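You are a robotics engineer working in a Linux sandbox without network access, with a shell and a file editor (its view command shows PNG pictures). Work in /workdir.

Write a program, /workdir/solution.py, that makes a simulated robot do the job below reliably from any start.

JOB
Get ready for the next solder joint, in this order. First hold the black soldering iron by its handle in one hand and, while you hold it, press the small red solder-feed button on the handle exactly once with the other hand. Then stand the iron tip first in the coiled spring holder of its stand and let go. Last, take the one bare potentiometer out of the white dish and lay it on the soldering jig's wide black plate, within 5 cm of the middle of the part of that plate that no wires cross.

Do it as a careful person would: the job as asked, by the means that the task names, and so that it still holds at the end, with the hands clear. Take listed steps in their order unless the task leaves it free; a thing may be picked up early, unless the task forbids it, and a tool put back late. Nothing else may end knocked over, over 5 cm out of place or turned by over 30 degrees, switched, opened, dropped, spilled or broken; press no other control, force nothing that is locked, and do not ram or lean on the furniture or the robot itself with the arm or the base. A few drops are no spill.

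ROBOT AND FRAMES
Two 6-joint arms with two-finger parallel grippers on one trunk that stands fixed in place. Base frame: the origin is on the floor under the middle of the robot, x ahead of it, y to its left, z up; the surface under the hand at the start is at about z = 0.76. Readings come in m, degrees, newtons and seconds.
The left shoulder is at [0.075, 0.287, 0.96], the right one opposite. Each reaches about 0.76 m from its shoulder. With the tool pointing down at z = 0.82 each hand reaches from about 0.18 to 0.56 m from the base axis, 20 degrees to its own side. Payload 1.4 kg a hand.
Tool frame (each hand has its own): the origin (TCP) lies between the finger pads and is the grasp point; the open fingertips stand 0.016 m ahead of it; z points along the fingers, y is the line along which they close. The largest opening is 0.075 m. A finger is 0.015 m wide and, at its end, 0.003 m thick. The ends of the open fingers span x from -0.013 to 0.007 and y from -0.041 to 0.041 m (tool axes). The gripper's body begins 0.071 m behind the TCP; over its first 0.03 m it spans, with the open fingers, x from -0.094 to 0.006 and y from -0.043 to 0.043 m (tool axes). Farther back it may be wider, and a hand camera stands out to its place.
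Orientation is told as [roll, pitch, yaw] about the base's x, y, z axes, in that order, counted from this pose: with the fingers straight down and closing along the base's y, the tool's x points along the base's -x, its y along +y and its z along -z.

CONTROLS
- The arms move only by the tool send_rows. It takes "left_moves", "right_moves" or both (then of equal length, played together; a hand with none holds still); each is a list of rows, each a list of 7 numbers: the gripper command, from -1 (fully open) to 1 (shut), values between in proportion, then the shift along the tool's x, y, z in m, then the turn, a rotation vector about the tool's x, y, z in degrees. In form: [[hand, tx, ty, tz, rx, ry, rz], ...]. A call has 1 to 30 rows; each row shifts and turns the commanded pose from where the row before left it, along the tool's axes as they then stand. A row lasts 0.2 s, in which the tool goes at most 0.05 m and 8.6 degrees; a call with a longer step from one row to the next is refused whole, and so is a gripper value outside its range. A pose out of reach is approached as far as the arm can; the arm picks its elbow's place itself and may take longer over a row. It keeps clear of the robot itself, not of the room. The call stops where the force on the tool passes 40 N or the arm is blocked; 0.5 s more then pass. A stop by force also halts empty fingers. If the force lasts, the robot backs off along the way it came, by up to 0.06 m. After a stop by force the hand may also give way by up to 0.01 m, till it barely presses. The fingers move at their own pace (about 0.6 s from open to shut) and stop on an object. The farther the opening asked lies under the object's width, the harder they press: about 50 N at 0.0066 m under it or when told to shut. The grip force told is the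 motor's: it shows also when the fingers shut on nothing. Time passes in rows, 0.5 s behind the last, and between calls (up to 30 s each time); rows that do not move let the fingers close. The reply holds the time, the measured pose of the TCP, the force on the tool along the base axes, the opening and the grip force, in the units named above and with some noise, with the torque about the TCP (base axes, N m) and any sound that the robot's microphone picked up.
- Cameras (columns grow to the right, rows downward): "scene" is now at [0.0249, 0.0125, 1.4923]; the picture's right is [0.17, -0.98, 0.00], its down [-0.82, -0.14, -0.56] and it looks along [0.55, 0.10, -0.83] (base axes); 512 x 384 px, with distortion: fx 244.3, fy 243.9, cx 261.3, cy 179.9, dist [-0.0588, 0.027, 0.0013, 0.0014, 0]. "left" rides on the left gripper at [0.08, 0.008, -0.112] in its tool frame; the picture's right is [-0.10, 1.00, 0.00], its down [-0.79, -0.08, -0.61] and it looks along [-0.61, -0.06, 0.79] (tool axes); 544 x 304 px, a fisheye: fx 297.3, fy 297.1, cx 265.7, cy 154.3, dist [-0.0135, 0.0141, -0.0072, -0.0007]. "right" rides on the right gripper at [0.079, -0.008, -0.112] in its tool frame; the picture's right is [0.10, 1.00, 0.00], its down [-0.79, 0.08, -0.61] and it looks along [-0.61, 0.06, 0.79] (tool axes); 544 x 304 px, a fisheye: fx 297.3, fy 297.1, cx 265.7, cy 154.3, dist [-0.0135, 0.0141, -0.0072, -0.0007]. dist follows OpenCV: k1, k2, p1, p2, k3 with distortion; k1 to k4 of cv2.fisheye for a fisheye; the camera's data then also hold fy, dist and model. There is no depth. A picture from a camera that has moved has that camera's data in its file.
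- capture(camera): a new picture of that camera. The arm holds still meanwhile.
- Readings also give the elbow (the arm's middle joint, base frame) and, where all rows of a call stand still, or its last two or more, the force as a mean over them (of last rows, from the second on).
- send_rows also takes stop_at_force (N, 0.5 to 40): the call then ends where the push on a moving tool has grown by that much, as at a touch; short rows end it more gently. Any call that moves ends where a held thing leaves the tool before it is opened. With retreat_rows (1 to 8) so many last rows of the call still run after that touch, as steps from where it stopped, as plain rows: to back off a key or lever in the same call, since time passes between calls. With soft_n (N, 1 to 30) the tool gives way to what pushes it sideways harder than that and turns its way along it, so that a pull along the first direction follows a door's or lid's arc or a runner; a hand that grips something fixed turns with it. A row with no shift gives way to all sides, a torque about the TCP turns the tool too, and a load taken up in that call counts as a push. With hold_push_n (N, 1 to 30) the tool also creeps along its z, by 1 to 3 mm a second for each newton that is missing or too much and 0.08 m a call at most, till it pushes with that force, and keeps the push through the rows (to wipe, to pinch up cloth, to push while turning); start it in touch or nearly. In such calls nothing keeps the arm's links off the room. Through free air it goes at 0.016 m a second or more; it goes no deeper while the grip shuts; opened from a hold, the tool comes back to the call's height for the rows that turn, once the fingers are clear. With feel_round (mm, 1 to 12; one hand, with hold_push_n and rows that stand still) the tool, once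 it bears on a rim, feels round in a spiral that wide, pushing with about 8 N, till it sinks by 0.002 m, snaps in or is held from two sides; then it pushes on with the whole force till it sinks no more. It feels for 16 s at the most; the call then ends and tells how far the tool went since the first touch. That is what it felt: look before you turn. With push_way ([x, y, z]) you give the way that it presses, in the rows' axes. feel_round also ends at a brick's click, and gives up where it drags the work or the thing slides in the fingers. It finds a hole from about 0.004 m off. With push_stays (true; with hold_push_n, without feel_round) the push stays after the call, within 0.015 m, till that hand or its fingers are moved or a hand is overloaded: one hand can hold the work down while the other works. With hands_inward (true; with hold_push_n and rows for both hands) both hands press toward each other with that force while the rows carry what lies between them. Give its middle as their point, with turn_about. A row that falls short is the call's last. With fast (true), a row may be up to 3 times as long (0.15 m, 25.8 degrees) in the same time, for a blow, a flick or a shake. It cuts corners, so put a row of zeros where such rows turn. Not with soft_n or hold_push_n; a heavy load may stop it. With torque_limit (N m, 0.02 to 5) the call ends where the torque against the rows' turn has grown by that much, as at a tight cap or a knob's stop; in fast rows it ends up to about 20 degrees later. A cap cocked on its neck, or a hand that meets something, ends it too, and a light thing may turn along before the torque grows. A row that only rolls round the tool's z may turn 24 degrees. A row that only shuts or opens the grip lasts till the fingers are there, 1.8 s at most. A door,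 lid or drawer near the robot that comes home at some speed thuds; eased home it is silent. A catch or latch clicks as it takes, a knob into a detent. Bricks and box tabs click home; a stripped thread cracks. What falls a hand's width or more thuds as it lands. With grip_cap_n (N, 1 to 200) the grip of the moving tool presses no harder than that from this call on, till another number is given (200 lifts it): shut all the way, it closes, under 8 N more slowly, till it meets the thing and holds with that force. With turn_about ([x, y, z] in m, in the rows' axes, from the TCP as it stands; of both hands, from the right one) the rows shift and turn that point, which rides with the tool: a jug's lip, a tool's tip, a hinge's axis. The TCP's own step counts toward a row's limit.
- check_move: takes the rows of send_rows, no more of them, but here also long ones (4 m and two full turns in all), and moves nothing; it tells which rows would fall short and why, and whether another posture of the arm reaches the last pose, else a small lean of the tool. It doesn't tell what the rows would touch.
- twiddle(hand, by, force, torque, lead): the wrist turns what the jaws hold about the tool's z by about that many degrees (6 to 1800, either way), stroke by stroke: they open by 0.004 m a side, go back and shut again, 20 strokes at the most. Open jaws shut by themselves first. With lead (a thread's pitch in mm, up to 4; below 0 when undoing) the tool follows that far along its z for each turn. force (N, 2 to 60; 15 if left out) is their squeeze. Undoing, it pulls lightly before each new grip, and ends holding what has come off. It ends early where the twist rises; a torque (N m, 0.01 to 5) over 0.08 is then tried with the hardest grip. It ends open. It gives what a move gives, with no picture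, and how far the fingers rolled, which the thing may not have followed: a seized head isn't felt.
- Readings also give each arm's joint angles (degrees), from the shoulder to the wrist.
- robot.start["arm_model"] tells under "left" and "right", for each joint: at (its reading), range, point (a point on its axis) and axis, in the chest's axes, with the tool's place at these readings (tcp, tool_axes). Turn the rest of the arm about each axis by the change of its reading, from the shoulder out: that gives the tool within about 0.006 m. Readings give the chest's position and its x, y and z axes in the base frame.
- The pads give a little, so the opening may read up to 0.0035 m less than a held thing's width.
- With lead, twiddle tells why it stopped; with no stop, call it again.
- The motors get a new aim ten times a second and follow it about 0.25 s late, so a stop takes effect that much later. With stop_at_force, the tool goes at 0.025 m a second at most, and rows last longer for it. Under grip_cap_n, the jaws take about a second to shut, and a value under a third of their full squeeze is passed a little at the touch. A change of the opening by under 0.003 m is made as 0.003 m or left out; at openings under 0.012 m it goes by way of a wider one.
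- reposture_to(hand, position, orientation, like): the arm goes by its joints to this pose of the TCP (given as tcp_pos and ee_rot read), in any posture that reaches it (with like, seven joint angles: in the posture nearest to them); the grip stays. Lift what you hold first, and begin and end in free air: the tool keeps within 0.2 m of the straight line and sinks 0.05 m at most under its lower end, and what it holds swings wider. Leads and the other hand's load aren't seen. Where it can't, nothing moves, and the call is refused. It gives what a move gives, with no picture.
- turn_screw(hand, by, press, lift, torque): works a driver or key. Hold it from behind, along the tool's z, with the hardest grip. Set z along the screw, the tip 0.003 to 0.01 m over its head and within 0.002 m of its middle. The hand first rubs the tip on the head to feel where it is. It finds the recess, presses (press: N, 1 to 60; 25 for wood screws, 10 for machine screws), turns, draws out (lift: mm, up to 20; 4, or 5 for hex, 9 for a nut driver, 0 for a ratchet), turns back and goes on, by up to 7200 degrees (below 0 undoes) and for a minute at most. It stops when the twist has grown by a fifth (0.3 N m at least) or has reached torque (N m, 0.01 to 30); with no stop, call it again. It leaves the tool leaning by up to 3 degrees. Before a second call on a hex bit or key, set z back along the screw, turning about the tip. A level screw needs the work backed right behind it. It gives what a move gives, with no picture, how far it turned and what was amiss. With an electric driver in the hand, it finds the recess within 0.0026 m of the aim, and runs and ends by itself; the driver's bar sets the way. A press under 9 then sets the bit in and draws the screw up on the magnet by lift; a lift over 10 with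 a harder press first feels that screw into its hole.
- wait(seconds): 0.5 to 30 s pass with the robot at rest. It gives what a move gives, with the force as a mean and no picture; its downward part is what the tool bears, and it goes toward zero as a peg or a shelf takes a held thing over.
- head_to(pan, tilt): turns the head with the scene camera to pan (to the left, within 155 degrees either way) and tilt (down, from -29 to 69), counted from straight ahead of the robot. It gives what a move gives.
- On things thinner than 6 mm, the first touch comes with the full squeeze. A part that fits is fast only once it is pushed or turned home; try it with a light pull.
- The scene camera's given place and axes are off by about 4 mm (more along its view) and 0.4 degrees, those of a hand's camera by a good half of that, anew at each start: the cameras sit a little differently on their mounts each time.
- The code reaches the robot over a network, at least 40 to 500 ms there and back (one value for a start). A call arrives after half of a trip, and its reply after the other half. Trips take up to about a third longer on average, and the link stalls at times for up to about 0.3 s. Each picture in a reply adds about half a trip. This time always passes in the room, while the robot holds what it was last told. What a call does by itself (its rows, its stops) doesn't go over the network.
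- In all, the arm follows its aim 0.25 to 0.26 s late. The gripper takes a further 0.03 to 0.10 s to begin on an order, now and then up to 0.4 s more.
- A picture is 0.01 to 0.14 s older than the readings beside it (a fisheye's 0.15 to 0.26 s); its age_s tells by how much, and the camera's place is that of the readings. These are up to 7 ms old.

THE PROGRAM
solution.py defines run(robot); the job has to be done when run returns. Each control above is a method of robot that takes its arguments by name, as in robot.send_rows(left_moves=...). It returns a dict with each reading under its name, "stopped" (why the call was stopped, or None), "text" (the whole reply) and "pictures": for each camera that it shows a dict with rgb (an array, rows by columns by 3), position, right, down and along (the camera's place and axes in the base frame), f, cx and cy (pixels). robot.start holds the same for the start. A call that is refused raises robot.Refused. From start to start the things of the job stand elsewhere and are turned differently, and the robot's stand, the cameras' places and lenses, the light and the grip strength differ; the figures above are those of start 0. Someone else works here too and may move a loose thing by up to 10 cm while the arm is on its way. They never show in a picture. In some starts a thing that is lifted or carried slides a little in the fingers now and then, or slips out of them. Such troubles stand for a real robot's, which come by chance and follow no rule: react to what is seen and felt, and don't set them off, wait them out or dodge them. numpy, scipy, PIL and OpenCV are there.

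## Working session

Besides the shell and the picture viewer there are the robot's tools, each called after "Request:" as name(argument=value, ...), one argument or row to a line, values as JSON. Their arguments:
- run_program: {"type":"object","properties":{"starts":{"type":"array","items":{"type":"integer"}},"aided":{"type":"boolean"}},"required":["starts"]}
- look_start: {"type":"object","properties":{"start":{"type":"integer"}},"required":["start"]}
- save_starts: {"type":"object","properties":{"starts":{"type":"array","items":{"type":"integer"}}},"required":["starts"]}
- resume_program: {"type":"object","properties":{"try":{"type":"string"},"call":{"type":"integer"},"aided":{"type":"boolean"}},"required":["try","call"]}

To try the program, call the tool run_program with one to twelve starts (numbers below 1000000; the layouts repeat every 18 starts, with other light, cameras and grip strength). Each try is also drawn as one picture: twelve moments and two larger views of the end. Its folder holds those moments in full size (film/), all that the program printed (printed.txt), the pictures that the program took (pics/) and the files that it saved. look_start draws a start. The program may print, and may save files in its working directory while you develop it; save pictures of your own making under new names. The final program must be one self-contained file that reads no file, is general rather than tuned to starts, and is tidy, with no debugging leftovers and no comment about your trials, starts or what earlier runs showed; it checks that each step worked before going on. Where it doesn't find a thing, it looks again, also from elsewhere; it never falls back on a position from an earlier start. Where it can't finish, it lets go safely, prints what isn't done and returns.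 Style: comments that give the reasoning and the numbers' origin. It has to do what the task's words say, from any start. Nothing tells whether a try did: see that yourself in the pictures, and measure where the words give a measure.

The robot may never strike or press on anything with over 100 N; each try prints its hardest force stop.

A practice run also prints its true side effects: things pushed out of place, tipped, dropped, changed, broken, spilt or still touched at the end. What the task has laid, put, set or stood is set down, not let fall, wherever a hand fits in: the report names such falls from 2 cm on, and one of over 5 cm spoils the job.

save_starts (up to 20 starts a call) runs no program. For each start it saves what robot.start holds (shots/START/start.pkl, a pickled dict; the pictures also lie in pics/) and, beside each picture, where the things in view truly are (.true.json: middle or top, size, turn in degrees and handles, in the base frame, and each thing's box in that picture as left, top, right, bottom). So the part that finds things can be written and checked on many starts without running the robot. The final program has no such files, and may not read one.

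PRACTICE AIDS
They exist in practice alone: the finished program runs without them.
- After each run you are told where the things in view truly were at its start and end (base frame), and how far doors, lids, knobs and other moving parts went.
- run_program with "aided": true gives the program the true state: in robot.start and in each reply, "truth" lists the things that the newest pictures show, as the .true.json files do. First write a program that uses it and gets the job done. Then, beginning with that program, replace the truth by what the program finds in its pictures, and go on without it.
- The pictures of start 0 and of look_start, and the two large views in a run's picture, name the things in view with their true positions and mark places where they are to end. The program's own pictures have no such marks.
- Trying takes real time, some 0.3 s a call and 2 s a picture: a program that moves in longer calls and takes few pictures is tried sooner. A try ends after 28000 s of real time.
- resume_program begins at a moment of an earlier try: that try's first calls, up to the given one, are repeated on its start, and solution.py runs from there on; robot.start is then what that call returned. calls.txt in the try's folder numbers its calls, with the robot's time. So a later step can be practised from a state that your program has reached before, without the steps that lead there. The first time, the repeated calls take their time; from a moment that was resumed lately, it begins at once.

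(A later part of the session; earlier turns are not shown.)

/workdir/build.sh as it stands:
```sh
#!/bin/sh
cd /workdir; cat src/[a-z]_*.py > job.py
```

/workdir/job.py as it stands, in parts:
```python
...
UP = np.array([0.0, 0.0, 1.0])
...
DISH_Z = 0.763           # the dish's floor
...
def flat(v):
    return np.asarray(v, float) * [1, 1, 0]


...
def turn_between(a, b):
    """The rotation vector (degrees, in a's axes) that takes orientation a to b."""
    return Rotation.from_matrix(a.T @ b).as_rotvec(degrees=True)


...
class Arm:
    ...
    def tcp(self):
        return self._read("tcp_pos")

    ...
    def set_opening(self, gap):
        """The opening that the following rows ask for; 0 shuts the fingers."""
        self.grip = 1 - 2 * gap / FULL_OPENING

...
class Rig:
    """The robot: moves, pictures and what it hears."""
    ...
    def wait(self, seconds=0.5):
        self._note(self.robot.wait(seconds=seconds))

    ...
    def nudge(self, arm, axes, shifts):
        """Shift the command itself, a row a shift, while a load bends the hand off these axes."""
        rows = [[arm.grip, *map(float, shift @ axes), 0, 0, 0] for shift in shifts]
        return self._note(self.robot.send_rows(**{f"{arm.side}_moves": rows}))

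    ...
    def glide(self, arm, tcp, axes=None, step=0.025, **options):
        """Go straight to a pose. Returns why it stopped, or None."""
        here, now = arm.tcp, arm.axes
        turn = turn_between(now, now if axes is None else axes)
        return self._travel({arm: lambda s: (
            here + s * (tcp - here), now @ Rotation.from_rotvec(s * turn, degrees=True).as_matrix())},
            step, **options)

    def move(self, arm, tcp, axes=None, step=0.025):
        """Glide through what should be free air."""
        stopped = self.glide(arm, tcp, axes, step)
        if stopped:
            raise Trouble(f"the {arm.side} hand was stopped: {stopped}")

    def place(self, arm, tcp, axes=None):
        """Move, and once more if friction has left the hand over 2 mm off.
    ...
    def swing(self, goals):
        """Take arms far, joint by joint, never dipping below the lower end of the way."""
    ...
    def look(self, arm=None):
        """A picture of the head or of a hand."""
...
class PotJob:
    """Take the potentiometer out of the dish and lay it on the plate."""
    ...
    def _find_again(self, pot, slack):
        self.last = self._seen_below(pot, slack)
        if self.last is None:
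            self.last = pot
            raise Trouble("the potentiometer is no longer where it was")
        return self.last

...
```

```bash
cd /workdir; cat > tmp/lab2.py <<'E'
# touch lab: appended to the wrapper
from job import *
def labrun(robot):
    rig=Rig(robot); J=PotJob(rig); hand=rig.left
    def truth(cam='left'):
        r=robot.capture(camera=cam); T={t['name']:t for t in reversed(r['truth'])}
        return np.array(T['weighing dish']['centre']),np.array(T['jig-held potentiometer']['centre']) if 'jig-held potentiometer' in T else np.zeros(3)
    d0,guess=truth('scene')
    hand.set_opening(0.06)
    rig.swing({hand:(guess+UP*0.08+[0,0.06,0],J.axes(guess,(0.0,0.08)))}); rig.look(hand); job.log('vantage')
    rig.move(hand,guess+UP*0.08)
    pot=J._find_again(guess,0.035)
    axes=J.axes(pot,(0.0,0.04)); hand.set_opening(0.032)
    rig.move(hand,pot+UP*0.04,axes); pot=J._find_again(pot,0.025)
    def low(): return (hand.tcp+[[0,y*(hand.gap/2+0.003),0.016] for y in (-1,1)]@hand.axes.T)[:,2].min()-DISH_Z
    drop=hand.tcp[2]-DISH_Z-low()
    def over(h): return flat(pot-axes@[-0.002,0,0.006])+UP*(DISH_Z+drop+h)
    def state(tag):
        d,p=truth()
        job.log(tag,'low',round(low()*1000,1),'xy',((hand.tcp-over(0))[:2]*1000).round(1),'rot',np.round(turn_between(axes,hand.axes),1),'F',rig.reading['left_wrist_force'],'T',rig.reading['left_torque'][:2],'dish',((d-d0)*1000).round(),'pot',((p-guess)*1000).round())
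    rig.place(hand,over(0.026),axes); pot=J._find_again(pot,0.025); state('hover')
    for k in range(5):
        st=rig.glide(hand,over(-0.006),axes,0.001,stop_at_force=4)
        state('slow' if st else 'end')
        if not st or low()<0.008: break
    rig.wait(); state('rest')
    rig.move(hand,over(0.035),axes,0.006); pot=J._find_again(pot,0.025)
    rig.place(hand,over(0.018),axes); state('hover2')
    for k in range(16):
        rig.nudge(hand,hand.axes,[-0.0015*UP,0*UP,0*UP]); state('step')
    rig.move(hand,over(0.035),axes,0.006); state('up')
job.run=labrun
E
cat tmp/wrapper.py tmp/lab2.py > solution.py; ./build.sh
```

```text
(no output)
```

Request:
run_program(
  starts=[19,20,22,23,5,25,26,29,31,32,16,3],
  aided=true,
)

```text
start 19: the program crashed; ended at 6 s after 4 calls; force stops 0; side effects: none; picture: runs/019_start19/film.png
truly, at the start (base frame, m): soldering iron middle [0.269, -0.314, 0.771], turned 102.0 degrees; solder feed button middle [0.273, -0.312, 0.782], slid to -0.0 (shut 0.0, open 0.002); spring holder top [0.464, -0.216, 0.777], turned -90.0 degrees; jig-held potentiometer middle [0.42, 0.186, 0.773], turned -90.0 degrees; black jig plate top [0.28, -0.005, 0.779], turned -95.0 degrees; lead wire middle [0.352, 0.029, 0.78], turned to -0.0 degrees (shut 0.0, open 100.0); jig-held potentiometer middle [0.261, -0.054, 0.772], turned -95.0 degrees; jig-held potentiometer middle [0.276, -0.055, 0.772], turned -95.0 degrees; jig-held potentiometer middle [0.245, -0.052, 0.772], turned -95.0 degrees; soldering jig middle [0.319, -0.054, 0.77], turned -95.0 degrees; jig-held potentiometer middle [0.292, -0.056, 0.772], turned -95.0 degrees; lead wire middle [0.355, -0.028, 0.78], turned to -0.7 degrees (shut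 0.0, open 100.0); lead plug middle [0.277, 0.056, 0.763], turned to -0.1 degrees (shut 0.0, open 100.0); jig-held potentiometer middle [0.307, -0.058, 0.772], turned -95.0 degrees; potentiometer shaft middle [0.26, -0.066, 0.77], turned to 150.0 degrees (shut 0.0, open 300.0); potentiometer shaft middle [0.275, -0.067, 0.77], turned to 150.0 degrees (shut 0.0, open 300.0)
truly, at the end (base frame, m): soldering iron middle [0.269, -0.314, 0.771], turned 102.0 degrees; solder feed button middle [0.273, -0.312, 0.782], slid to -0.0 (shut 0.0, open 0.002); spring holder top [0.464, -0.216, 0.777], turned -90.0 degrees; jig-held potentiometer middle [0.42, 0.186, 0.773], turned -90.0 degrees; black jig plate top [0.28, -0.005, 0.779], turned -95.0 degrees; lead plug middle [0.241, 0.522, 0.766], turned to -0.0 degrees (shut 0.0, open 100.0); lead wire middle [0.265, 0.524, 0.766], turned to 0.0 degrees (shut 0.0, open 100.0); lead plug middle [0.241, 0.54, 0.766], turned to -0.0 degrees (shut 0.0, open 100.0); lead wire middle [0.285, 0.523, 0.765], turned to -0.0 degrees (shut 0.0, open 100.0); lead wire middle [0.265, 0.54, 0.766], turned to -0.0 degrees (shut 0.0, open 100.0); lead wire middle [0.285, 0.54, 0.765], turned to -0.0 degrees (shut 0.0, open 100.0); lead wire middle [0.265, 0.556, 0.766], turned to -0.0 degrees (shut 0.0, open 100.0); lead wire middle [0.306, 0.523, 0.766], turned to 0.0 degrees (shut 0.0, open 100.0); lead dish middle [0.305, 0.54, 0.773], turned -90.0 degrees; lead plug middle [0.241, 0.572, 0.766], turned to -0.0 degrees (shut 0.0, open 100.0); lead wire middle [0.285, 0.557, 0.765], turned to -0.0 degrees (shut 0.0, open 100.0)
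truly, parts that move: solder feed button slides from 0 (shut) to 2 (open) mm: -0 at the start, -0 to -0 on the way, -0 at the end; lead wire turns from 0 (shut) to 100 (open) degrees: -0 at the start, -0 to -0 on the way, -0 at the end; lead wire turns from 0 (shut) to 100 (open) degrees: -0.7 at the start, -0.7 to -0.7 on the way, -0.7 at the end; lead plug turns from 0 (shut) to 100 (open) degrees: -0.1 at the start, -0.1 to -0.1 on the way, -0.1 at the end; potentiometer shaft turns from 0 (shut) to 300 (open) degrees: 150 at the start, 150 to 150 on the way, 150 at the end; potentiometer shaft turns from 0 (shut) to 300 (open) degrees: 150 at the start, 150 to 150 on the way, 150 at the end; lead plug turns from 0 (shut) to 100 (open) degrees: -0 at the start, -0 to -0 on the way, -0 at the end; lead wire turns from 0 (shut) to 100 (open) degrees: 0 at the start, 0 to 0 on the way, 0 at the end
Traceback (most recent call last):
  File "/workdir/job.py", line 1271, in run
    job.attempt()
    ~~~~~~~~~~~^^
  File "/workdir/job.py", line 840, in attempt
    self.pick()
    ~~~~~~~~~^^
  File "/workdir/job.py", line 871, in pick
    log("head iron", button, degrees)
    ^^^
NameError: name 'log' is not defined

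start 20: the program crashed; ended at 7 s after 4 calls; force stops 0; side effects: none; picture: runs/019_start20/film.png
truly, at the start (base frame, m): soldering iron middle [0.312, -0.301, 0.771], turned 66.0 degrees; solder feed button middle [0.316, -0.302, 0.782], slid to -0.0 (shut 0.0, open 0.002); spring holder top [0.514, -0.216, 0.777], turned -90.0 degrees; jig-held potentiometer middle [0.47, 0.186, 0.773], turned -90.0 degrees; black jig plate top [0.33, -0.005, 0.779], turned -95.0 degrees; jig-held potentiometer middle [0.295, -0.052, 0.772], turned -95.0 degrees; jig-held potentiometer middle [0.311, -0.054, 0.772], turned -95.0 degrees; potentiometer shaft middle [0.294, -0.064, 0.77], turned to 150.0 degrees (shut 0.0, open 300.0); potentiometer shaft middle [0.31, -0.066, 0.77], turned to 150.0 degrees (shut 0.0, open 300.0); jig-held potentiometer middle [0.326, -0.055, 0.772], turned -95.0 degrees; jig-held potentiometer middle [0.342, -0.056, 0.772], turned -95.0 degrees; jig-held potentiometer middle [0.357, -0.058, 0.772], turned -95.0 degrees; lead plug middle [0.327, 0.056, 0.763], turned to -0.1 degrees (shut 0.0, open 100.0); soldering jig middle [0.369, -0.054, 0.77], turned -95.0 degrees; jig-held potentiometer middle [0.373, -0.059, 0.772], turned -95.0 degrees; lead wire middle [0.324, 0.08, 0.762], turned to 0.0 degrees (shut 0.0, open 100.0)
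truly, at the end (base frame, m): soldering iron middle [0.312, -0.301, 0.771], turned 66.0 degrees; solder feed button middle [0.316, -0.302, 0.782], slid to -0.0 (shut 0.0, open 0.002); spring holder top [0.514, -0.216, 0.777], turned -90.0 degrees; jig-held potentiometer middle [0.47, 0.186, 0.773], turned -90.0 degrees; black jig plate top [0.33, -0.005, 0.779], turned -95.0 degrees; lead plug middle [0.291, 0.522, 0.766], turned to -0.0 degrees (shut 0.0, open 100.0); lead wire middle [0.315, 0.524, 0.766], turned to 0.0 degrees (shut 0.0, open 100.0); lead wire middle [0.315, 0.54, 0.766], turned to -0.0 degrees (shut 0.0, open 100.0); lead wire middle [0.315, 0.556, 0.766], turned to -0.0 degrees (shut 0.0, open 100.0); lead wire middle [0.335, 0.54, 0.765], turned to -0.0 degrees (shut 0.0, open 100.0); lead wire middle [0.335, 0.557, 0.765], turned to -0.0 degrees (shut 0.0, open 100.0); lead dish middle [0.355, 0.54, 0.773], turned -90.0 degrees; lead wire middle [0.356, 0.54, 0.766], turned to -0.0 degrees (shut 0.0, open 100.0); lead wire middle [0.335, 0.575, 0.766], turned to -0.0 degrees (shut 0.0, open 100.0); lead wire middle [0.356, 0.557, 0.766], turned to -0.0 degrees (shut 0.0, open 100.0); lead wire middle [0.356, 0.574, 0.765], turned to 0.0 degrees (shut 0.0, open 100.0)
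truly, parts that move: solder feed button slides from 0 (shut) to 2 (open) mm: -0 at the start, -0 to -0 on the way, -0 at the end; potentiometer shaft turns from 0 (shut) to 300 (open) degrees: 150 at the start, 150 to 150 on the way, 150 at the end; potentiometer shaft turns from 0 (shut) to 300 (open) degrees: 150 at the start, 150 to 150 on the way, 150 at the end; lead plug turns from 0 (shut) to 100 (open) degrees: -0.1 at the start, -0.1 to -0 on the way, -0 at the end; lead wire turns from 0 (shut) to 100 (open) degrees: 0 at the start, 0 to 0 on the way, 0 at the end; lead plug turns from 0 (shut) to 100 (open) degrees: -0 at the start, -0 to -0 on the way, -0 at the end; lead plug turns from 0 (shut) to 100 (open) degrees: -0 at the start, -0 to -0 on the way, -0 at the end; lead wire turns from 0 (shut) to 100 (open) degrees: 0 at the start, 0 to 0 on the way, 0 at the end
Traceback (most recent call last):
  File "/workdir/job.py", line 1271, in run
    job.attempt()
    ~~~~~~~~~~~^^
  File "/workdir/job.py", line 840, in attempt
    self.pick()
    ~~~~~~~~~^^
  File "/workdir/job.py", line 871, in pick
    log("head iron", button, degrees)
    ^^^
NameError: name 'log' is not defined

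start 22: the program crashed; ended at 5 s after 4 calls; force stops 0; side effects: none; picture: runs/019_start22/film.png
truly, at the start (base frame, m): soldering iron middle [0.421, -0.235, 0.771], turned 110.0 degrees; solder feed button middle [0.424, -0.233, 0.782], slid to -0.0 (shut 0.0, open 0.002); spring holder top [0.614, -0.166, 0.777], turned -90.0 degrees; jig-held potentiometer middle [0.57, 0.236, 0.773], turned -90.0 degrees; black jig plate top [0.43, 0.045, 0.779], turned -95.0 degrees; jig-held potentiometer middle [0.395, -0.002, 0.772], turned -95.0 degrees; jig-held potentiometer middle [0.411, -0.004, 0.772], turned -95.0 degrees; short paper sheet middle [0.437, -0.208, 0.76], its own corners [[0.361, -0.126, 0.76], [0.347, -0.266, 0.76], [0.511, -0.284, 0.76], [0.529, -0.156, 0.76]], 100% lying open; lead plug middle [0.427, 0.106, 0.763], turned to -0.1 degrees (shut 0.0, open 100.0); jig-held potentiometer middle [0.426, -0.005, 0.772], turned -95.0 degrees; jig-held potentiometer middle [0.442, -0.006, 0.772], turned -95.0 degrees; jig-held potentiometer middle [0.457, -0.008, 0.772], turned -95.0 degrees; soldering jig middle [0.469, -0.004, 0.77], turned -95.0 degrees; jig-held potentiometer middle [0.473, -0.009, 0.772], turned -95.0 degrees; pen cap middle [0.507, -0.202, 0.763], turned 95.0 degrees; lead wire middle [0.505, 0.022, 0.78], turned to -0.7 degrees (shut 0.0, open 100.0)
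truly, at the end (base frame, m): soldering iron middle [0.421, -0.235, 0.771], turned 110.0 degrees; solder feed button middle [0.424, -0.233, 0.782], slid to -0.0 (shut 0.0, open 0.002); spring holder top [0.614, -0.166, 0.777], turned -90.0 degrees; black jig plate top [0.43, 0.045, 0.779], turned -95.0 degrees; lead plug middle [0.391, 0.572, 0.766], turned to -0.0 degrees (shut 0.0, open 100.0); lead plug middle [0.391, 0.59, 0.766], turned to -0.0 degrees (shut 0.0, open 100.0); lead plug middle [0.391, 0.607, 0.766], turned to -0.0 degrees (shut 0.0, open 100.0); lead plug middle [0.391, 0.622, 0.766], turned to -0.0 degrees (shut 0.0, open 100.0); lead wire middle [0.415, 0.59, 0.766], turned to -0.0 degrees (shut 0.0, open 100.0); lead wire middle [0.415, 0.606, 0.766], turned to -0.0 degrees (shut 0.0, open 100.0); lead wire middle [0.435, 0.573, 0.765], turned to -0.0 degrees (shut 0.0, open 100.0); lead wire middle [0.435, 0.59, 0.765], turned to -0.0 degrees (shut 0.0, open 100.0); lead wire middle [0.415, 0.625, 0.766], turned to 0.0 degrees (shut 0.0, open 100.0); lead dish middle [0.455, 0.59, 0.773], turned -90.0 degrees; lead wire middle [0.435, 0.625, 0.766], turned to -0.0 degrees (shut 0.0, open 100.0); lead wire middle [0.456, 0.624, 0.765], turned to 0.0 degrees (shut 0.0, open 100.0)
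truly, parts that move: solder feed button slides from 0 (shut) to 2 (open) mm: -0 at the start, -0 to -0 on the way, -0 at the end; lead plug turns from 0 (shut) to 100 (open) degrees: -0.1 at the start, -0.1 to -0.1 on the way, -0.1 at the end; lead wire turns from 0 (shut) to 100 (open) degrees: -0.7 at the start, -0.7 to -0.7 on the way, -0.7 at the end; lead plug turns from 0 (shut) to 100 (open) degrees: -0 at the start, -0 to -0 on the way, -0 at the end; lead plug turns from 0 (shut) to 100 (open) degrees: -0 at the start, -0 to -0 on the way, -0 at the end; lead plug turns from 0 (shut) to 100 (open) degrees: -0 at the start, -0 to -0 on the way, -0 at the end; lead plug turns from 0 (shut) to 100 (open) degrees: -0 at the start, -0 to -0 on the way, -0 at the end; lead wire turns from 0 (shut) to 100 (open) degrees: -0 at the start, -0 to -0 on the way, -0 at the end
Traceback (most recent call last):
  File "/workdir/job.py", line 1271, in run
    job.attempt()
    ~~~~~~~~~~~^^
  File "/workdir/job.py", line 840, in attempt
    self.pick()
    ~~~~~~~~~^^
  File "/workdir/job.py", line 871, in pick
    log("head iron", button, degrees)
    ^^^
NameError: name 'log' is not defined

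start 23: the program crashed; ended at 5 s after 4 calls; force stops 0; side effects: none; picture: runs/019_start23/film.png
truly, at the start (base frame, m): soldering iron middle [0.443, -0.255, 0.771], turned 105.0 degrees; solder feed button middle [0.447, -0.254, 0.782], slid to -0.0 (shut 0.0, open 0.002); spring holder top [0.664, -0.166, 0.777], turned -90.0 degrees; jig-held potentiometer middle [0.62, 0.236, 0.773], turned -90.0 degrees; black jig plate top [0.48, 0.045, 0.779], turned -95.0 degrees; jig-held potentiometer middle [0.445, -0.002, 0.772], turned -95.0 degrees; jig-held potentiometer middle [0.461, -0.004, 0.772], turned -95.0 degrees; jig-held potentiometer middle [0.476, -0.005, 0.772], turned -95.0 degrees; lead plug middle [0.477, 0.106, 0.763], turned to -0.2 degrees (shut 0.0, open 100.0); jig-held potentiometer middle [0.492, -0.006, 0.772], turned -95.0 degrees; jig-held potentiometer middle [0.508, -0.008, 0.772], turned -95.0 degrees; soldering jig middle [0.519, -0.004, 0.77], turned -95.0 degrees; jig-held potentiometer middle [0.523, -0.009, 0.772], turned -95.0 degrees; jig-held potentiometer middle [0.539, -0.01, 0.772], turned -95.0 degrees; lead wire middle [0.555, 0.022, 0.78], turned to -0.7 degrees (shut 0.0, open 100.0); lead plug middle [0.557, 0.113, 0.777], turned to 0.0 degrees (shut 0.0, open 100.0)
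truly, at the end (base frame, m): soldering iron middle [0.443, -0.255, 0.771], turned 105.0 degrees; solder feed button middle [0.447, -0.254, 0.782], slid to -0.0 (shut 0.0, open 0.002); spring holder top [0.664, -0.166, 0.777], turned -90.0 degrees; black jig plate top [0.48, 0.045, 0.779], turned -95.0 degrees; lead plug middle [0.441, 0.59, 0.766], turned to -0.0 degrees (shut 0.0, open 100.0); lead plug middle [0.441, 0.607, 0.766], turned to -0.0 degrees (shut 0.0, open 100.0); lead plug middle [0.441, 0.622, 0.766], turned to -0.0 degrees (shut 0.0, open 100.0); lead wire middle [0.465, 0.606, 0.766], turned to -0.0 degrees (shut 0.0, open 100.0); lead wire middle [0.465, 0.625, 0.766], turned to 0.0 degrees (shut 0.0, open 100.0); lead wire middle [0.485, 0.625, 0.766], turned to -0.0 degrees (shut 0.0, open 100.0); lead dish middle [0.505, 0.59, 0.773], turned -90.0 degrees; lead plug middle [0.498, 0.327, 0.763], turned to 0.0 degrees (shut 0.0, open 100.0); lead plug middle [0.503, 0.309, 0.765], turned to -0.0 degrees (shut 0.0, open 100.0); kitchen scale tare button middle [0.449, 0.72, 0.779], slid to -0.0 (shut 0.0, open 0.002); iron cable middle [0.529, -0.608, 0.764]; solder feed tube middle [0.517, -0.641, 0.764]
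truly, parts that move: solder feed button slides from 0 (shut) to 2 (open) mm: -0 at the start, -0 to -0 on the way, -0 at the end; lead plug turns from 0 (shut) to 100 (open) degrees: -0.2 at the start, -0.2 to -0.2 on the way, -0.2 at the end; lead wire turns from 0 (shut) to 100 (open) degrees: -0.7 at the start, -0.7 to -0.7 on the way, -0.7 at the end; lead plug turns from 0 (shut) to 100 (open) degrees: 0 at the start, 0 to 0 on the way, 0 at the end; lead plug turns from 0 (shut) to 100 (open) degrees: -0 at the start, -0 to -0 on the way, -0 at the end; lead plug turns from 0 (shut) to 100 (open) degrees: -0 at the start, -0 to -0 on the way, -0 at the end; lead plug turns from 0 (shut) to 100 (open) degrees: -0 at the start, -0 to -0 on the way, -0 at the end; lead wire turns from 0 (shut) to 100 (open) degrees: -0 at the start, -0 to -0 on the way, -0 at the end
Traceback (most recent call last):
  File "/workdir/job.py", line 1271, in run
    job.attempt()
    ~~~~~~~~~~~^^
  File "/workdir/job.py", line 840, in attempt
    self.pick()
    ~~~~~~~~~^^
  File "/workdir/job.py", line 871, in pick
    log("head iron", button, degrees)
    ^^^
NameError: name 'log' is not defined

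start 5: the program crashed; ended at 5 s after 4 calls; force stops 0; side effects: none; picture: runs/019_start5/film.png
truly, at the start (base frame, m): soldering iron middle [0.443, -0.255, 0.771], turned 105.0 degrees; solder feed button middle [0.447, -0.254, 0.782], slid to -0.0 (shut 0.0, open 0.002); spring holder top [0.664, -0.166, 0.777], turned -90.0 degrees; jig-held potentiometer middle [0.62, 0.236, 0.773], turned -90.0 degrees; black jig plate top [0.48, 0.045, 0.779], turned -95.0 degrees; jig-held potentiometer middle [0.445, -0.002, 0.772], turned -95.0 degrees; short paper sheet middle [0.487, -0.208, 0.76], its own corners [[0.411, -0.126, 0.76], [0.397, -0.266, 0.761], [0.561, -0.284, 0.76], [0.579, -0.156, 0.76]], 100% lying open; lead plug middle [0.477, 0.106, 0.763], turned to -0.2 degrees (shut 0.0, open 100.0); jig-held potentiometer middle [0.461, -0.004, 0.772], turned -95.0 degrees; jig-held potentiometer middle [0.476, -0.005, 0.772], turned -95.0 degrees; jig-held potentiometer middle [0.492, -0.006, 0.772], turned -95.0 degrees; jig-held potentiometer middle [0.508, -0.008, 0.772], turned -95.0 degrees; soldering jig middle [0.519, -0.004, 0.77], turned -95.0 degrees; lower paper sheet middle [0.528, -0.095, 0.76], its own corners [[0.426, 0.012, 0.76], [0.405, -0.178, 0.761], [0.63, -0.204, 0.76], [0.65, -0.011, 0.76]], 100% lying open; pen cap middle [0.557, -0.202, 0.763], turned 95.0 degrees; jig-held potentiometer middle [0.523, -0.009, 0.772], turned -95.0 degrees
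truly, at the end (base frame, m): soldering iron middle [0.443, -0.255, 0.771], turned 105.0 degrees; solder feed button middle [0.447, -0.254, 0.782], slid to -0.0 (shut 0.0, open 0.002); spring holder top [0.664, -0.166, 0.777], turned -90.0 degrees; black jig plate top [0.48, 0.045, 0.779], turned -95.0 degrees; lead plug middle [0.441, 0.572, 0.766], turned to -0.0 degrees (shut 0.0, open 100.0); lead plug middle [0.441, 0.59, 0.766], turned to -0.0 degrees (shut 0.0, open 100.0); lead plug middle [0.441, 0.607, 0.766], turned to -0.0 degrees (shut 0.0, open 100.0); lead wire middle [0.465, 0.574, 0.766], turned to 0.0 degrees (shut 0.0, open 100.0); lead plug middle [0.441, 0.622, 0.766], turned to -0.0 degrees (shut 0.0, open 100.0); lead wire middle [0.465, 0.59, 0.766], turned to -0.0 degrees (shut 0.0, open 100.0); lead wire middle [0.465, 0.606, 0.766], turned to -0.0 degrees (shut 0.0, open 100.0); lead wire middle [0.485, 0.573, 0.765], turned to -0.0 degrees (shut 0.0, open 100.0); lead wire middle [0.485, 0.59, 0.765], turned to -0.0 degrees (shut 0.0, open 100.0); lead wire middle [0.465, 0.625, 0.766], turned to 0.0 degrees (shut 0.0, open 100.0); lead wire middle [0.485, 0.607, 0.765], turned to -0.0 degrees (shut 0.0, open 100.0); lead wire middle [0.485, 0.625, 0.766], turned to -0.0 degrees (shut 0.0, open 100.0)
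truly, parts that move: solder feed button slides from 0 (shut) to 2 (open) mm: -0 at the start, -0 to -0 on the way, -0 at the end; lead plug turns from 0 (shut) to 100 (open) degrees: -0.2 at the start, -0.2 to -0.2 on the way, -0.2 at the end; lead plug turns from 0 (shut) to 100 (open) degrees: -0 at the start, -0 to -0 on the way, -0 at the end; lead plug turns from 0 (shut) to 100 (open) degrees: -0 at the start, -0 to -0 on the way, -0 at the end; lead plug turns from 0 (shut) to 100 (open) degrees: -0 at the start, -0 to -0 on the way, -0 at the end; lead wire turns from 0 (shut) to 100 (open) degrees: 0 at the start, 0 to 0 on the way, 0 at the end; lead plug turns from 0 (shut) to 100 (open) degrees: -0 at the start, -0 to -0 on the way, -0 at the end; lead wire turns from 0 (shut) to 100 (open) degrees: -0 at the start, -0 to -0 on the way, -0 at the end
Traceback (most recent call last):
  File "/workdir/job.py", line 1271, in run
    job.attempt()
    ~~~~~~~~~~~^^
  File "/workdir/job.py", line 840, in attempt
    self.pick()
    ~~~~~~~~~^^
  File "/workdir/job.py", line 871, in pick
    log("head iron", button, degrees)
    ^^^
NameError: name 'log' is not defined

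start 25: the program crashed; ended at 6 s after 4 calls; force stops 0; side effects: none; picture: runs/019_start25/film.png
truly, at the start (base frame, m): soldering iron middle [0.418, -0.19, 0.771], turned 102.0 degrees; solder feed button middle [0.422, -0.188, 0.782], slid to -0.0 (shut 0.0, open 0.002); spring holder top [0.614, -0.116, 0.777], turned -90.0 degrees; jig-held potentiometer middle [0.57, 0.286, 0.773], turned -90.0 degrees; black jig plate top [0.43, 0.095, 0.779], turned -95.0 degrees; jig-held potentiometer middle [0.395, 0.048, 0.772], turned -95.0 degrees; jig-held potentiometer middle [0.411, 0.046, 0.772], turned -95.0 degrees; lead plug middle [0.427, 0.156, 0.763], turned to -0.1 degrees (shut 0.0, open 100.0); jig-held potentiometer middle [0.426, 0.045, 0.772], turned -95.0 degrees; jig-held potentiometer middle [0.442, 0.044, 0.772], turned -95.0 degrees; jig-held potentiometer middle [0.457, 0.042, 0.772], turned -95.0 degrees; soldering jig middle [0.469, 0.046, 0.77], turned -95.0 degrees; jig-held potentiometer middle [0.473, 0.041, 0.772], turned -95.0 degrees; lead plug middle [0.507, 0.164, 0.778], turned to 0.0 degrees (shut 0.0, open 100.0); lead wire middle [0.505, 0.072, 0.78], turned to -0.7 degrees (shut 0.0, open 100.0); jig-held potentiometer middle [0.489, 0.04, 0.772], turned -95.0 degrees
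truly, at the end (base frame, m): soldering iron middle [0.418, -0.19, 0.771], turned 102.0 degrees; solder feed button middle [0.422, -0.188, 0.782], slid to -0.0 (shut 0.0, open 0.002); spring holder top [0.614, -0.116, 0.777], turned -90.0 degrees; black jig plate top [0.43, 0.095, 0.779], turned -95.0 degrees; lead plug middle [0.391, 0.622, 0.766], turned to -0.0 degrees (shut 0.0, open 100.0); lead plug middle [0.448, 0.377, 0.763], turned to 0.0 degrees (shut 0.0, open 100.0); lead plug middle [0.391, 0.64, 0.766], turned to -0.0 degrees (shut 0.0, open 100.0); lead wire middle [0.415, 0.624, 0.766], turned to 0.0 degrees (shut 0.0, open 100.0); lead plug middle [0.453, 0.359, 0.765], turned to -0.0 degrees (shut 0.0, open 100.0); lead plug middle [0.391, 0.657, 0.766], turned to -0.0 degrees (shut 0.0, open 100.0); lead plug middle [0.462, 0.364, 0.763], turned to 0.0 degrees (shut 0.0, open 100.0); lead wire middle [0.415, 0.64, 0.766], turned to -0.0 degrees (shut 0.0, open 100.0); lead wire middle [0.435, 0.623, 0.765], turned to -0.0 degrees (shut 0.0, open 100.0); solder feed tube middle [0.456, -0.588, 0.763]; lead plug middle [0.391, 0.672, 0.766], turned to -0.0 degrees (shut 0.0, open 100.0); lead wire middle [0.415, 0.656, 0.766], turned to -0.0 degrees (shut 0.0, open 100.0)
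truly, parts that move: solder feed button slides from 0 (shut) to 2 (open) mm: -0 at the start, -0 to -0 on the way, -0 at the end; lead plug turns from 0 (shut) to 100 (open) degrees: -0.1 at the start, -0.1 to -0.1 on the way, -0.1 at the end; lead plug turns from 0 (shut) to 100 (open) degrees: 0 at the start, 0 to 0 on the way, 0 at the end; lead wire turns from 0 (shut) to 100 (open) degrees: -0.7 at the start, -0.7 to -0.7 on the way, -0.7 at the end; lead plug turns from 0 (shut) to 100 (open) degrees: -0 at the start, -0 to -0 on the way, -0 at the end; lead plug turns from 0 (shut) to 100 (open) degrees: 0 at the start, 0 to 0 on the way, 0 at the end; lead plug turns from 0 (shut) to 100 (open) degrees: -0 at the start, -0 to -0 on the way, -0 at the end; lead wire turns from 0 (shut) to 100 (open) degrees: 0 at the start, 0 to 0 on the way, 0 at the end
Traceback (most recent call last):
  File "/workdir/job.py", line 1271, in run
    job.attempt()
    ~~~~~~~~~~~^^
  File "/workdir/job.py", line 840, in attempt
    self.pick()
    ~~~~~~~~~^^
  File "/workdir/job.py", line 871, in pick
    log("head iron", button, degrees)
    ^^^
NameError: name 'log' is not defined

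start 26: the program crashed; ended at 6 s after 4 calls; force stops 0; side effects: none; picture: runs/019_start26/film.png
truly, at the start (base frame, m): soldering iron middle [0.365, -0.299, 0.771], turned 96.0 degrees; solder feed button middle [0.369, -0.298, 0.782], slid to -0.0 (shut 0.0, open 0.002); spring holder top [0.564, -0.216, 0.777], turned -90.0 degrees; jig-held potentiometer middle [0.52, 0.186, 0.773], turned -90.0 degrees; black jig plate top [0.38, -0.005, 0.779], turned -95.0 degrees; jig-held potentiometer middle [0.345, -0.052, 0.772], turned -95.0 degrees; potentiometer shaft middle [0.344, -0.065, 0.77], turned to 150.0 degrees (shut 0.0, open 300.0); jig-held potentiometer middle [0.361, -0.054, 0.772], turned -95.0 degrees; short paper sheet middle [0.387, -0.258, 0.76], its own corners [[0.311, -0.176, 0.76], [0.297, -0.316, 0.76], [0.461, -0.334, 0.76], [0.479, -0.206, 0.76]], 100% lying open; jig-held potentiometer middle [0.376, -0.055, 0.772], turned -95.0 degrees; lead plug middle [0.377, 0.056, 0.763], turned to -0.2 degrees (shut 0.0, open 100.0); jig-held potentiometer middle [0.392, -0.056, 0.772], turned -95.0 degrees; jig-held potentiometer middle [0.407, -0.058, 0.772], turned -95.0 degrees; soldering jig middle [0.419, -0.054, 0.77], turned -95.0 degrees; jig-held potentiometer middle [0.423, -0.059, 0.772], turned -95.0 degrees; lead wire middle [0.455, -0.028, 0.78], turned to -0.7 degrees (shut 0.0, open 100.0)
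truly, at the end (base frame, m): soldering iron middle [0.365, -0.299, 0.771], turned 96.0 degrees; solder feed button middle [0.369, -0.298, 0.782], slid to -0.0 (shut 0.0, open 0.002); spring holder top [0.564, -0.216, 0.777], turned -90.0 degrees; black jig plate top [0.38, -0.005, 0.779], turned -95.0 degrees; lead plug middle [0.341, 0.522, 0.766], turned to -0.0 degrees (shut 0.0, open 100.0); lead plug middle [0.341, 0.54, 0.766], turned to -0.0 degrees (shut 0.0, open 100.0); lead plug middle [0.341, 0.557, 0.766], turned to -0.0 degrees (shut 0.0, open 100.0); lead plug middle [0.341, 0.572, 0.766], turned to -0.0 degrees (shut 0.0, open 100.0); lead wire middle [0.365, 0.524, 0.766], turned to 0.0 degrees (shut 0.0, open 100.0); lead wire middle [0.365, 0.54, 0.766], turned to -0.0 degrees (shut 0.0, open 100.0); lead wire middle [0.365, 0.556, 0.766], turned to -0.0 degrees (shut 0.0, open 100.0); lead wire middle [0.385, 0.523, 0.765], turned to -0.0 degrees (shut 0.0, open 100.0); lead wire middle [0.365, 0.575, 0.766], turned to 0.0 degrees (shut 0.0, open 100.0); lead wire middle [0.385, 0.54, 0.765], turned to -0.0 degrees (shut 0.0, open 100.0); lead wire middle [0.385, 0.557, 0.765], turned to -0.0 degrees (shut 0.0, open 100.0); lead wire middle [0.385, 0.575, 0.766], turned to -0.0 degrees (shut 0.0, open 100.0)
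truly, parts that move: solder feed button slides from 0 (shut) to 2 (open) mm: -0 at the start, -0 to -0 on the way, -0 at the end; potentiometer shaft turns from 0 (shut) to 300 (open) degrees: 150 at the start, 150 to 150 on the way, 150 at the end; lead plug turns from 0 (shut) to 100 (open) degrees: -0.2 at the start, -0.2 to -0.2 on the way, -0.2 at the end; lead wire turns from 0 (shut) to 100 (open) degrees: -0.7 at the start, -0.7 to -0.7 on the way, -0.7 at the end; lead plug turns from 0 (shut) to 100 (open) degrees: -0 at the start, -0 to -0 on the way, -0 at the end; lead plug turns from 0 (shut) to 100 (open) degrees: -0 at the start, -0 to -0 on the way, -0 at the end; lead plug turns from 0 (shut) to 100 (open) degrees: -0 at the start, -0 to -0 on the way, -0 at the end; lead plug turns from 0 (shut) to 100 (open) degrees: -0 at the start, -0 to -0 on the way, -0 at the end
Traceback (most recent call last):
  File "/workdir/job.py", line 1271, in run
    job.attempt()
    ~~~~~~~~~~~^^
  File "/workdir/job.py", line 840, in attempt
    self.pick()
    ~~~~~~~~~^^
  File "/workdir/job.py", line 871, in pick
    log("head iron", button, degrees)
    ^^^
NameError: name 'log' is not defined

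start 29: the program crashed; ended at 3 s after 3 calls; force stops 0; side effects: none; picture: runs/019_start29/film.png
truly, at the start (base frame, m): soldering iron middle [0.29, -0.169, 0.771], turned 105.0 degrees; solder feed button middle [0.294, -0.168, 0.782], slid to -0.0 (shut 0.0, open 0.002); spring holder top [0.514, -0.066, 0.777], turned -90.0 degrees; jig-held potentiometer middle [0.47, 0.336, 0.773], turned -90.0 degrees; black jig plate top [0.33, 0.145, 0.779], turned -95.0 degrees; jig-held potentiometer middle [0.295, 0.098, 0.772], turned -95.0 degrees; jig-held potentiometer middle [0.311, 0.096, 0.772], turned -95.0 degrees; jig-held potentiometer middle [0.326, 0.095, 0.772], turned -95.0 degrees; jig-held potentiometer middle [0.342, 0.094, 0.772], turned -95.0 degrees; potentiometer shaft middle [0.294, 0.086, 0.77], turned to 150.0 degrees (shut 0.0, open 300.0); potentiometer shaft middle [0.31, 0.084, 0.77], turned to 150.0 degrees (shut 0.0, open 300.0); potentiometer shaft middle [0.325, 0.083, 0.77], turned to 150.0 degrees (shut 0.0, open 300.0); soldering jig middle [0.369, 0.096, 0.77], turned -95.0 degrees; jig-held potentiometer middle [0.357, 0.092, 0.772], turned -95.0 degrees; short paper sheet middle [0.337, -0.108, 0.76], its own corners [[0.261, -0.026, 0.76], [0.247, -0.166, 0.761], [0.411, -0.184, 0.76], [0.429, -0.056, 0.76]], 100% lying open; potentiometer shaft middle [0.341, 0.081, 0.77], turned to 150.0 degrees (shut 0.0, open 300.0)
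truly, at the end (base frame, m): soldering iron middle [0.29, -0.169, 0.771], turned 105.0 degrees; solder feed button middle [0.294, -0.168, 0.782], slid to -0.0 (shut 0.0, open 0.002); spring holder top [0.514, -0.066, 0.777], turned -90.0 degrees; jig-held potentiometer middle [0.47, 0.336, 0.773], turned -90.0 degrees; black jig plate top [0.33, 0.145, 0.779], turned -95.0 degrees; lead plug middle [0.348, 0.427, 0.763], turned to 0.0 degrees (shut 0.0, open 100.0); solder feed tube middle [0.358, -0.533, 0.768]; lead plug middle [0.353, 0.409, 0.765], turned to -0.0 degrees (shut 0.0, open 100.0); lead plug middle [0.362, 0.414, 0.763], turned to -0.0 degrees (shut 0.0, open 100.0); iron cable middle [0.38, -0.514, 0.764]; lead wire middle [0.377, 0.357, 0.765], turned to -0.0 degrees (shut 0.0, open 100.0); red wire end middle [0.314, 0.31, 0.762], turned to -0.0 degrees (shut 0.0, open 40.0); cream card sheet middle [0.404, 0.412, 0.76], its own corners [[0.264, 0.602, 0.76], [0.26, 0.232, 0.76], [0.543, 0.222, 0.761], [0.547, 0.592, 0.76]], 100% lying open; yellow wire end middle [0.317, 0.31, 0.762], turned to 0.0 degrees (shut 0.0, open 40.0); wire lead middle [0.316, 0.305, 0.762], turned 95.0 degrees; lead plug middle [0.291, 0.672, 0.766], turned to -0.0 degrees (shut 0.0, open 100.0)
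truly, parts that move: solder feed button slides from 0 (shut) to 2 (open) mm: -0 at the start, -0 to -0 on the way, -0 at the end; potentiometer shaft turns from 0 (shut) to 300 (open) degrees: 150 at the start, 150 to 150 on the way, 150 at the end; potentiometer shaft turns from 0 (shut) to 300 (open) degrees: 150 at the start, 150 to 150 on the way, 150 at the end; potentiometer shaft turns from 0 (shut) to 300 (open) degrees: 150 at the start, 150 to 150 on the way, 150 at the end; potentiometer shaft turns from 0 (shut) to 300 (open) degrees: 150 at the start, 150 to 150 on the way, 150 at the end; lead plug turns from 0 (shut) to 100 (open) degrees: 0 at the start, 0 to 0 on the way, 0 at the end; lead plug turns from 0 (shut) to 100 (open) degrees: -0 at the start, -0 to -0 on the way, -0 at the end; lead plug turns from 0 (shut) to 100 (open) degrees: -0 at the start, -0 to -0 on the way, -0 at the end
Traceback (most recent call last):
  File "/workdir/job.py", line 1271, in run
    job.attempt()
    ~~~~~~~~~~~^^
  File "/workdir/job.py", line 840, in attempt
    self.pick()
    ~~~~~~~~~^^
  File "/workdir/job.py", line 871, in pick
    log("head iron", button, degrees)
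    ^^^
NameError: name 'log' is not defined

start 31: the program crashed; ended at 5 s after 4 calls; force stops 0; side effects: none; picture: runs/019_start31/film.png
truly, at the start (base frame, m): soldering iron middle [0.228, -0.249, 0.771], turned 96.0 degrees; solder feed button middle [0.232, -0.248, 0.782], slid to -0.0 (shut 0.0, open 0.002); spring holder top [0.464, -0.166, 0.777], turned -90.0 degrees; jig-held potentiometer middle [0.42, 0.236, 0.773], turned -90.0 degrees; black jig plate top [0.28, 0.045, 0.779], turned -95.0 degrees; packing tape roll middle [0.413, -0.274, 0.797], turned -90.0 degrees; jig-held potentiometer middle [0.261, -0.004, 0.772], turned -95.0 degrees; jig-held potentiometer middle [0.245, -0.002, 0.772], turned -95.0 degrees; jig-held potentiometer middle [0.276, -0.005, 0.772], turned -95.0 degrees; jig-held potentiometer middle [0.292, -0.006, 0.772], turned -95.0 degrees; potentiometer shaft middle [0.26, -0.016, 0.77], turned to 150.0 degrees (shut 0.0, open 300.0); potentiometer shaft middle [0.244, -0.014, 0.77], turned to 150.0 degrees (shut 0.0, open 300.0); potentiometer shaft middle [0.275, -0.017, 0.77], turned to 150.0 degrees (shut 0.0, open 300.0); jig-held potentiometer middle [0.308, -0.008, 0.772], turned -95.0 degrees; soldering jig middle [0.319, -0.004, 0.77], turned -95.0 degrees; potentiometer shaft middle [0.291, -0.019, 0.77], turned to 150.0 degrees (shut 0.0, open 300.0)
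truly, at the end (base frame, m): soldering iron middle [0.228, -0.249, 0.771], turned 96.0 degrees; solder feed button middle [0.232, -0.248, 0.782], slid to -0.0 (shut 0.0, open 0.002); spring holder top [0.464, -0.166, 0.777], turned -90.0 degrees; jig-held potentiometer middle [0.42, 0.236, 0.773], turned -90.0 degrees; black jig plate top [0.28, 0.045, 0.779], turned -95.0 degrees; lead wire middle [0.265, 0.574, 0.766], turned to 0.0 degrees (shut 0.0, open 100.0); lead wire middle [0.285, 0.573, 0.765], turned to -0.0 degrees (shut 0.0, open 100.0); lead wire middle [0.265, 0.59, 0.766], turned to -0.0 degrees (shut 0.0, open 100.0); lead wire middle [0.285, 0.59, 0.765], turned to -0.0 degrees (shut 0.0, open 100.0); lead dish middle [0.305, 0.59, 0.773], turned -90.0 degrees; lead wire middle [0.306, 0.59, 0.766], turned to -0.0 degrees (shut 0.0, open 100.0); lead wire middle [0.285, 0.607, 0.765], turned to -0.0 degrees (shut 0.0, open 100.0); lead wire middle [0.306, 0.607, 0.766], turned to -0.0 degrees (shut 0.0, open 100.0); wire lead middle [0.34, 0.59, 0.765], turned 0.0 degrees; yellow wire end middle [0.346, 0.589, 0.765], turned to -0.0 degrees (shut 0.0, open 40.0); red wire end middle [0.346, 0.591, 0.765], turned to 0.0 degrees (shut 0.0, open 40.0)
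truly, parts that move: solder feed button slides from 0 (shut) to 2 (open) mm: -0 at the start, -0 to -0 on the way, -0 at the end; potentiometer shaft turns from 0 (shut) to 300 (open) degrees: 150 at the start, 150 to 150 on the way, 150 at the end; potentiometer shaft turns from 0 (shut) to 300 (open) degrees: 150 at the start, 150 to 150 on the way, 150 at the end; potentiometer shaft turns from 0 (shut) to 300 (open) degrees: 150 at the start, 150 to 150 on the way, 150 at the end; potentiometer shaft turns from 0 (shut) to 300 (open) degrees: 150 at the start, 150 to 150 on the way, 150 at the end; lead wire turns from 0 (shut) to 100 (open) degrees: 0 at the start, 0 to 0 on the way, 0 at the end; lead wire turns from 0 (shut) to 100 (open) degrees: -0 at the start, -0 to -0 on the way, -0 at the end; lead wire turns from 0 (shut) to 100 (open) degrees: -0 at the start, -0 to -0 on the way, -0 at the end
Traceback (most recent call last):
  File "/workdir/job.py", line 1271, in run
    job.attempt()
    ~~~~~~~~~~~^^
  File "/workdir/job.py", line 840, in attempt
    self.pick()
    ~~~~~~~~~^^
  File "/workdir/job.py", line 871, in pick
    log("head iron", button, degrees)
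    ^^^
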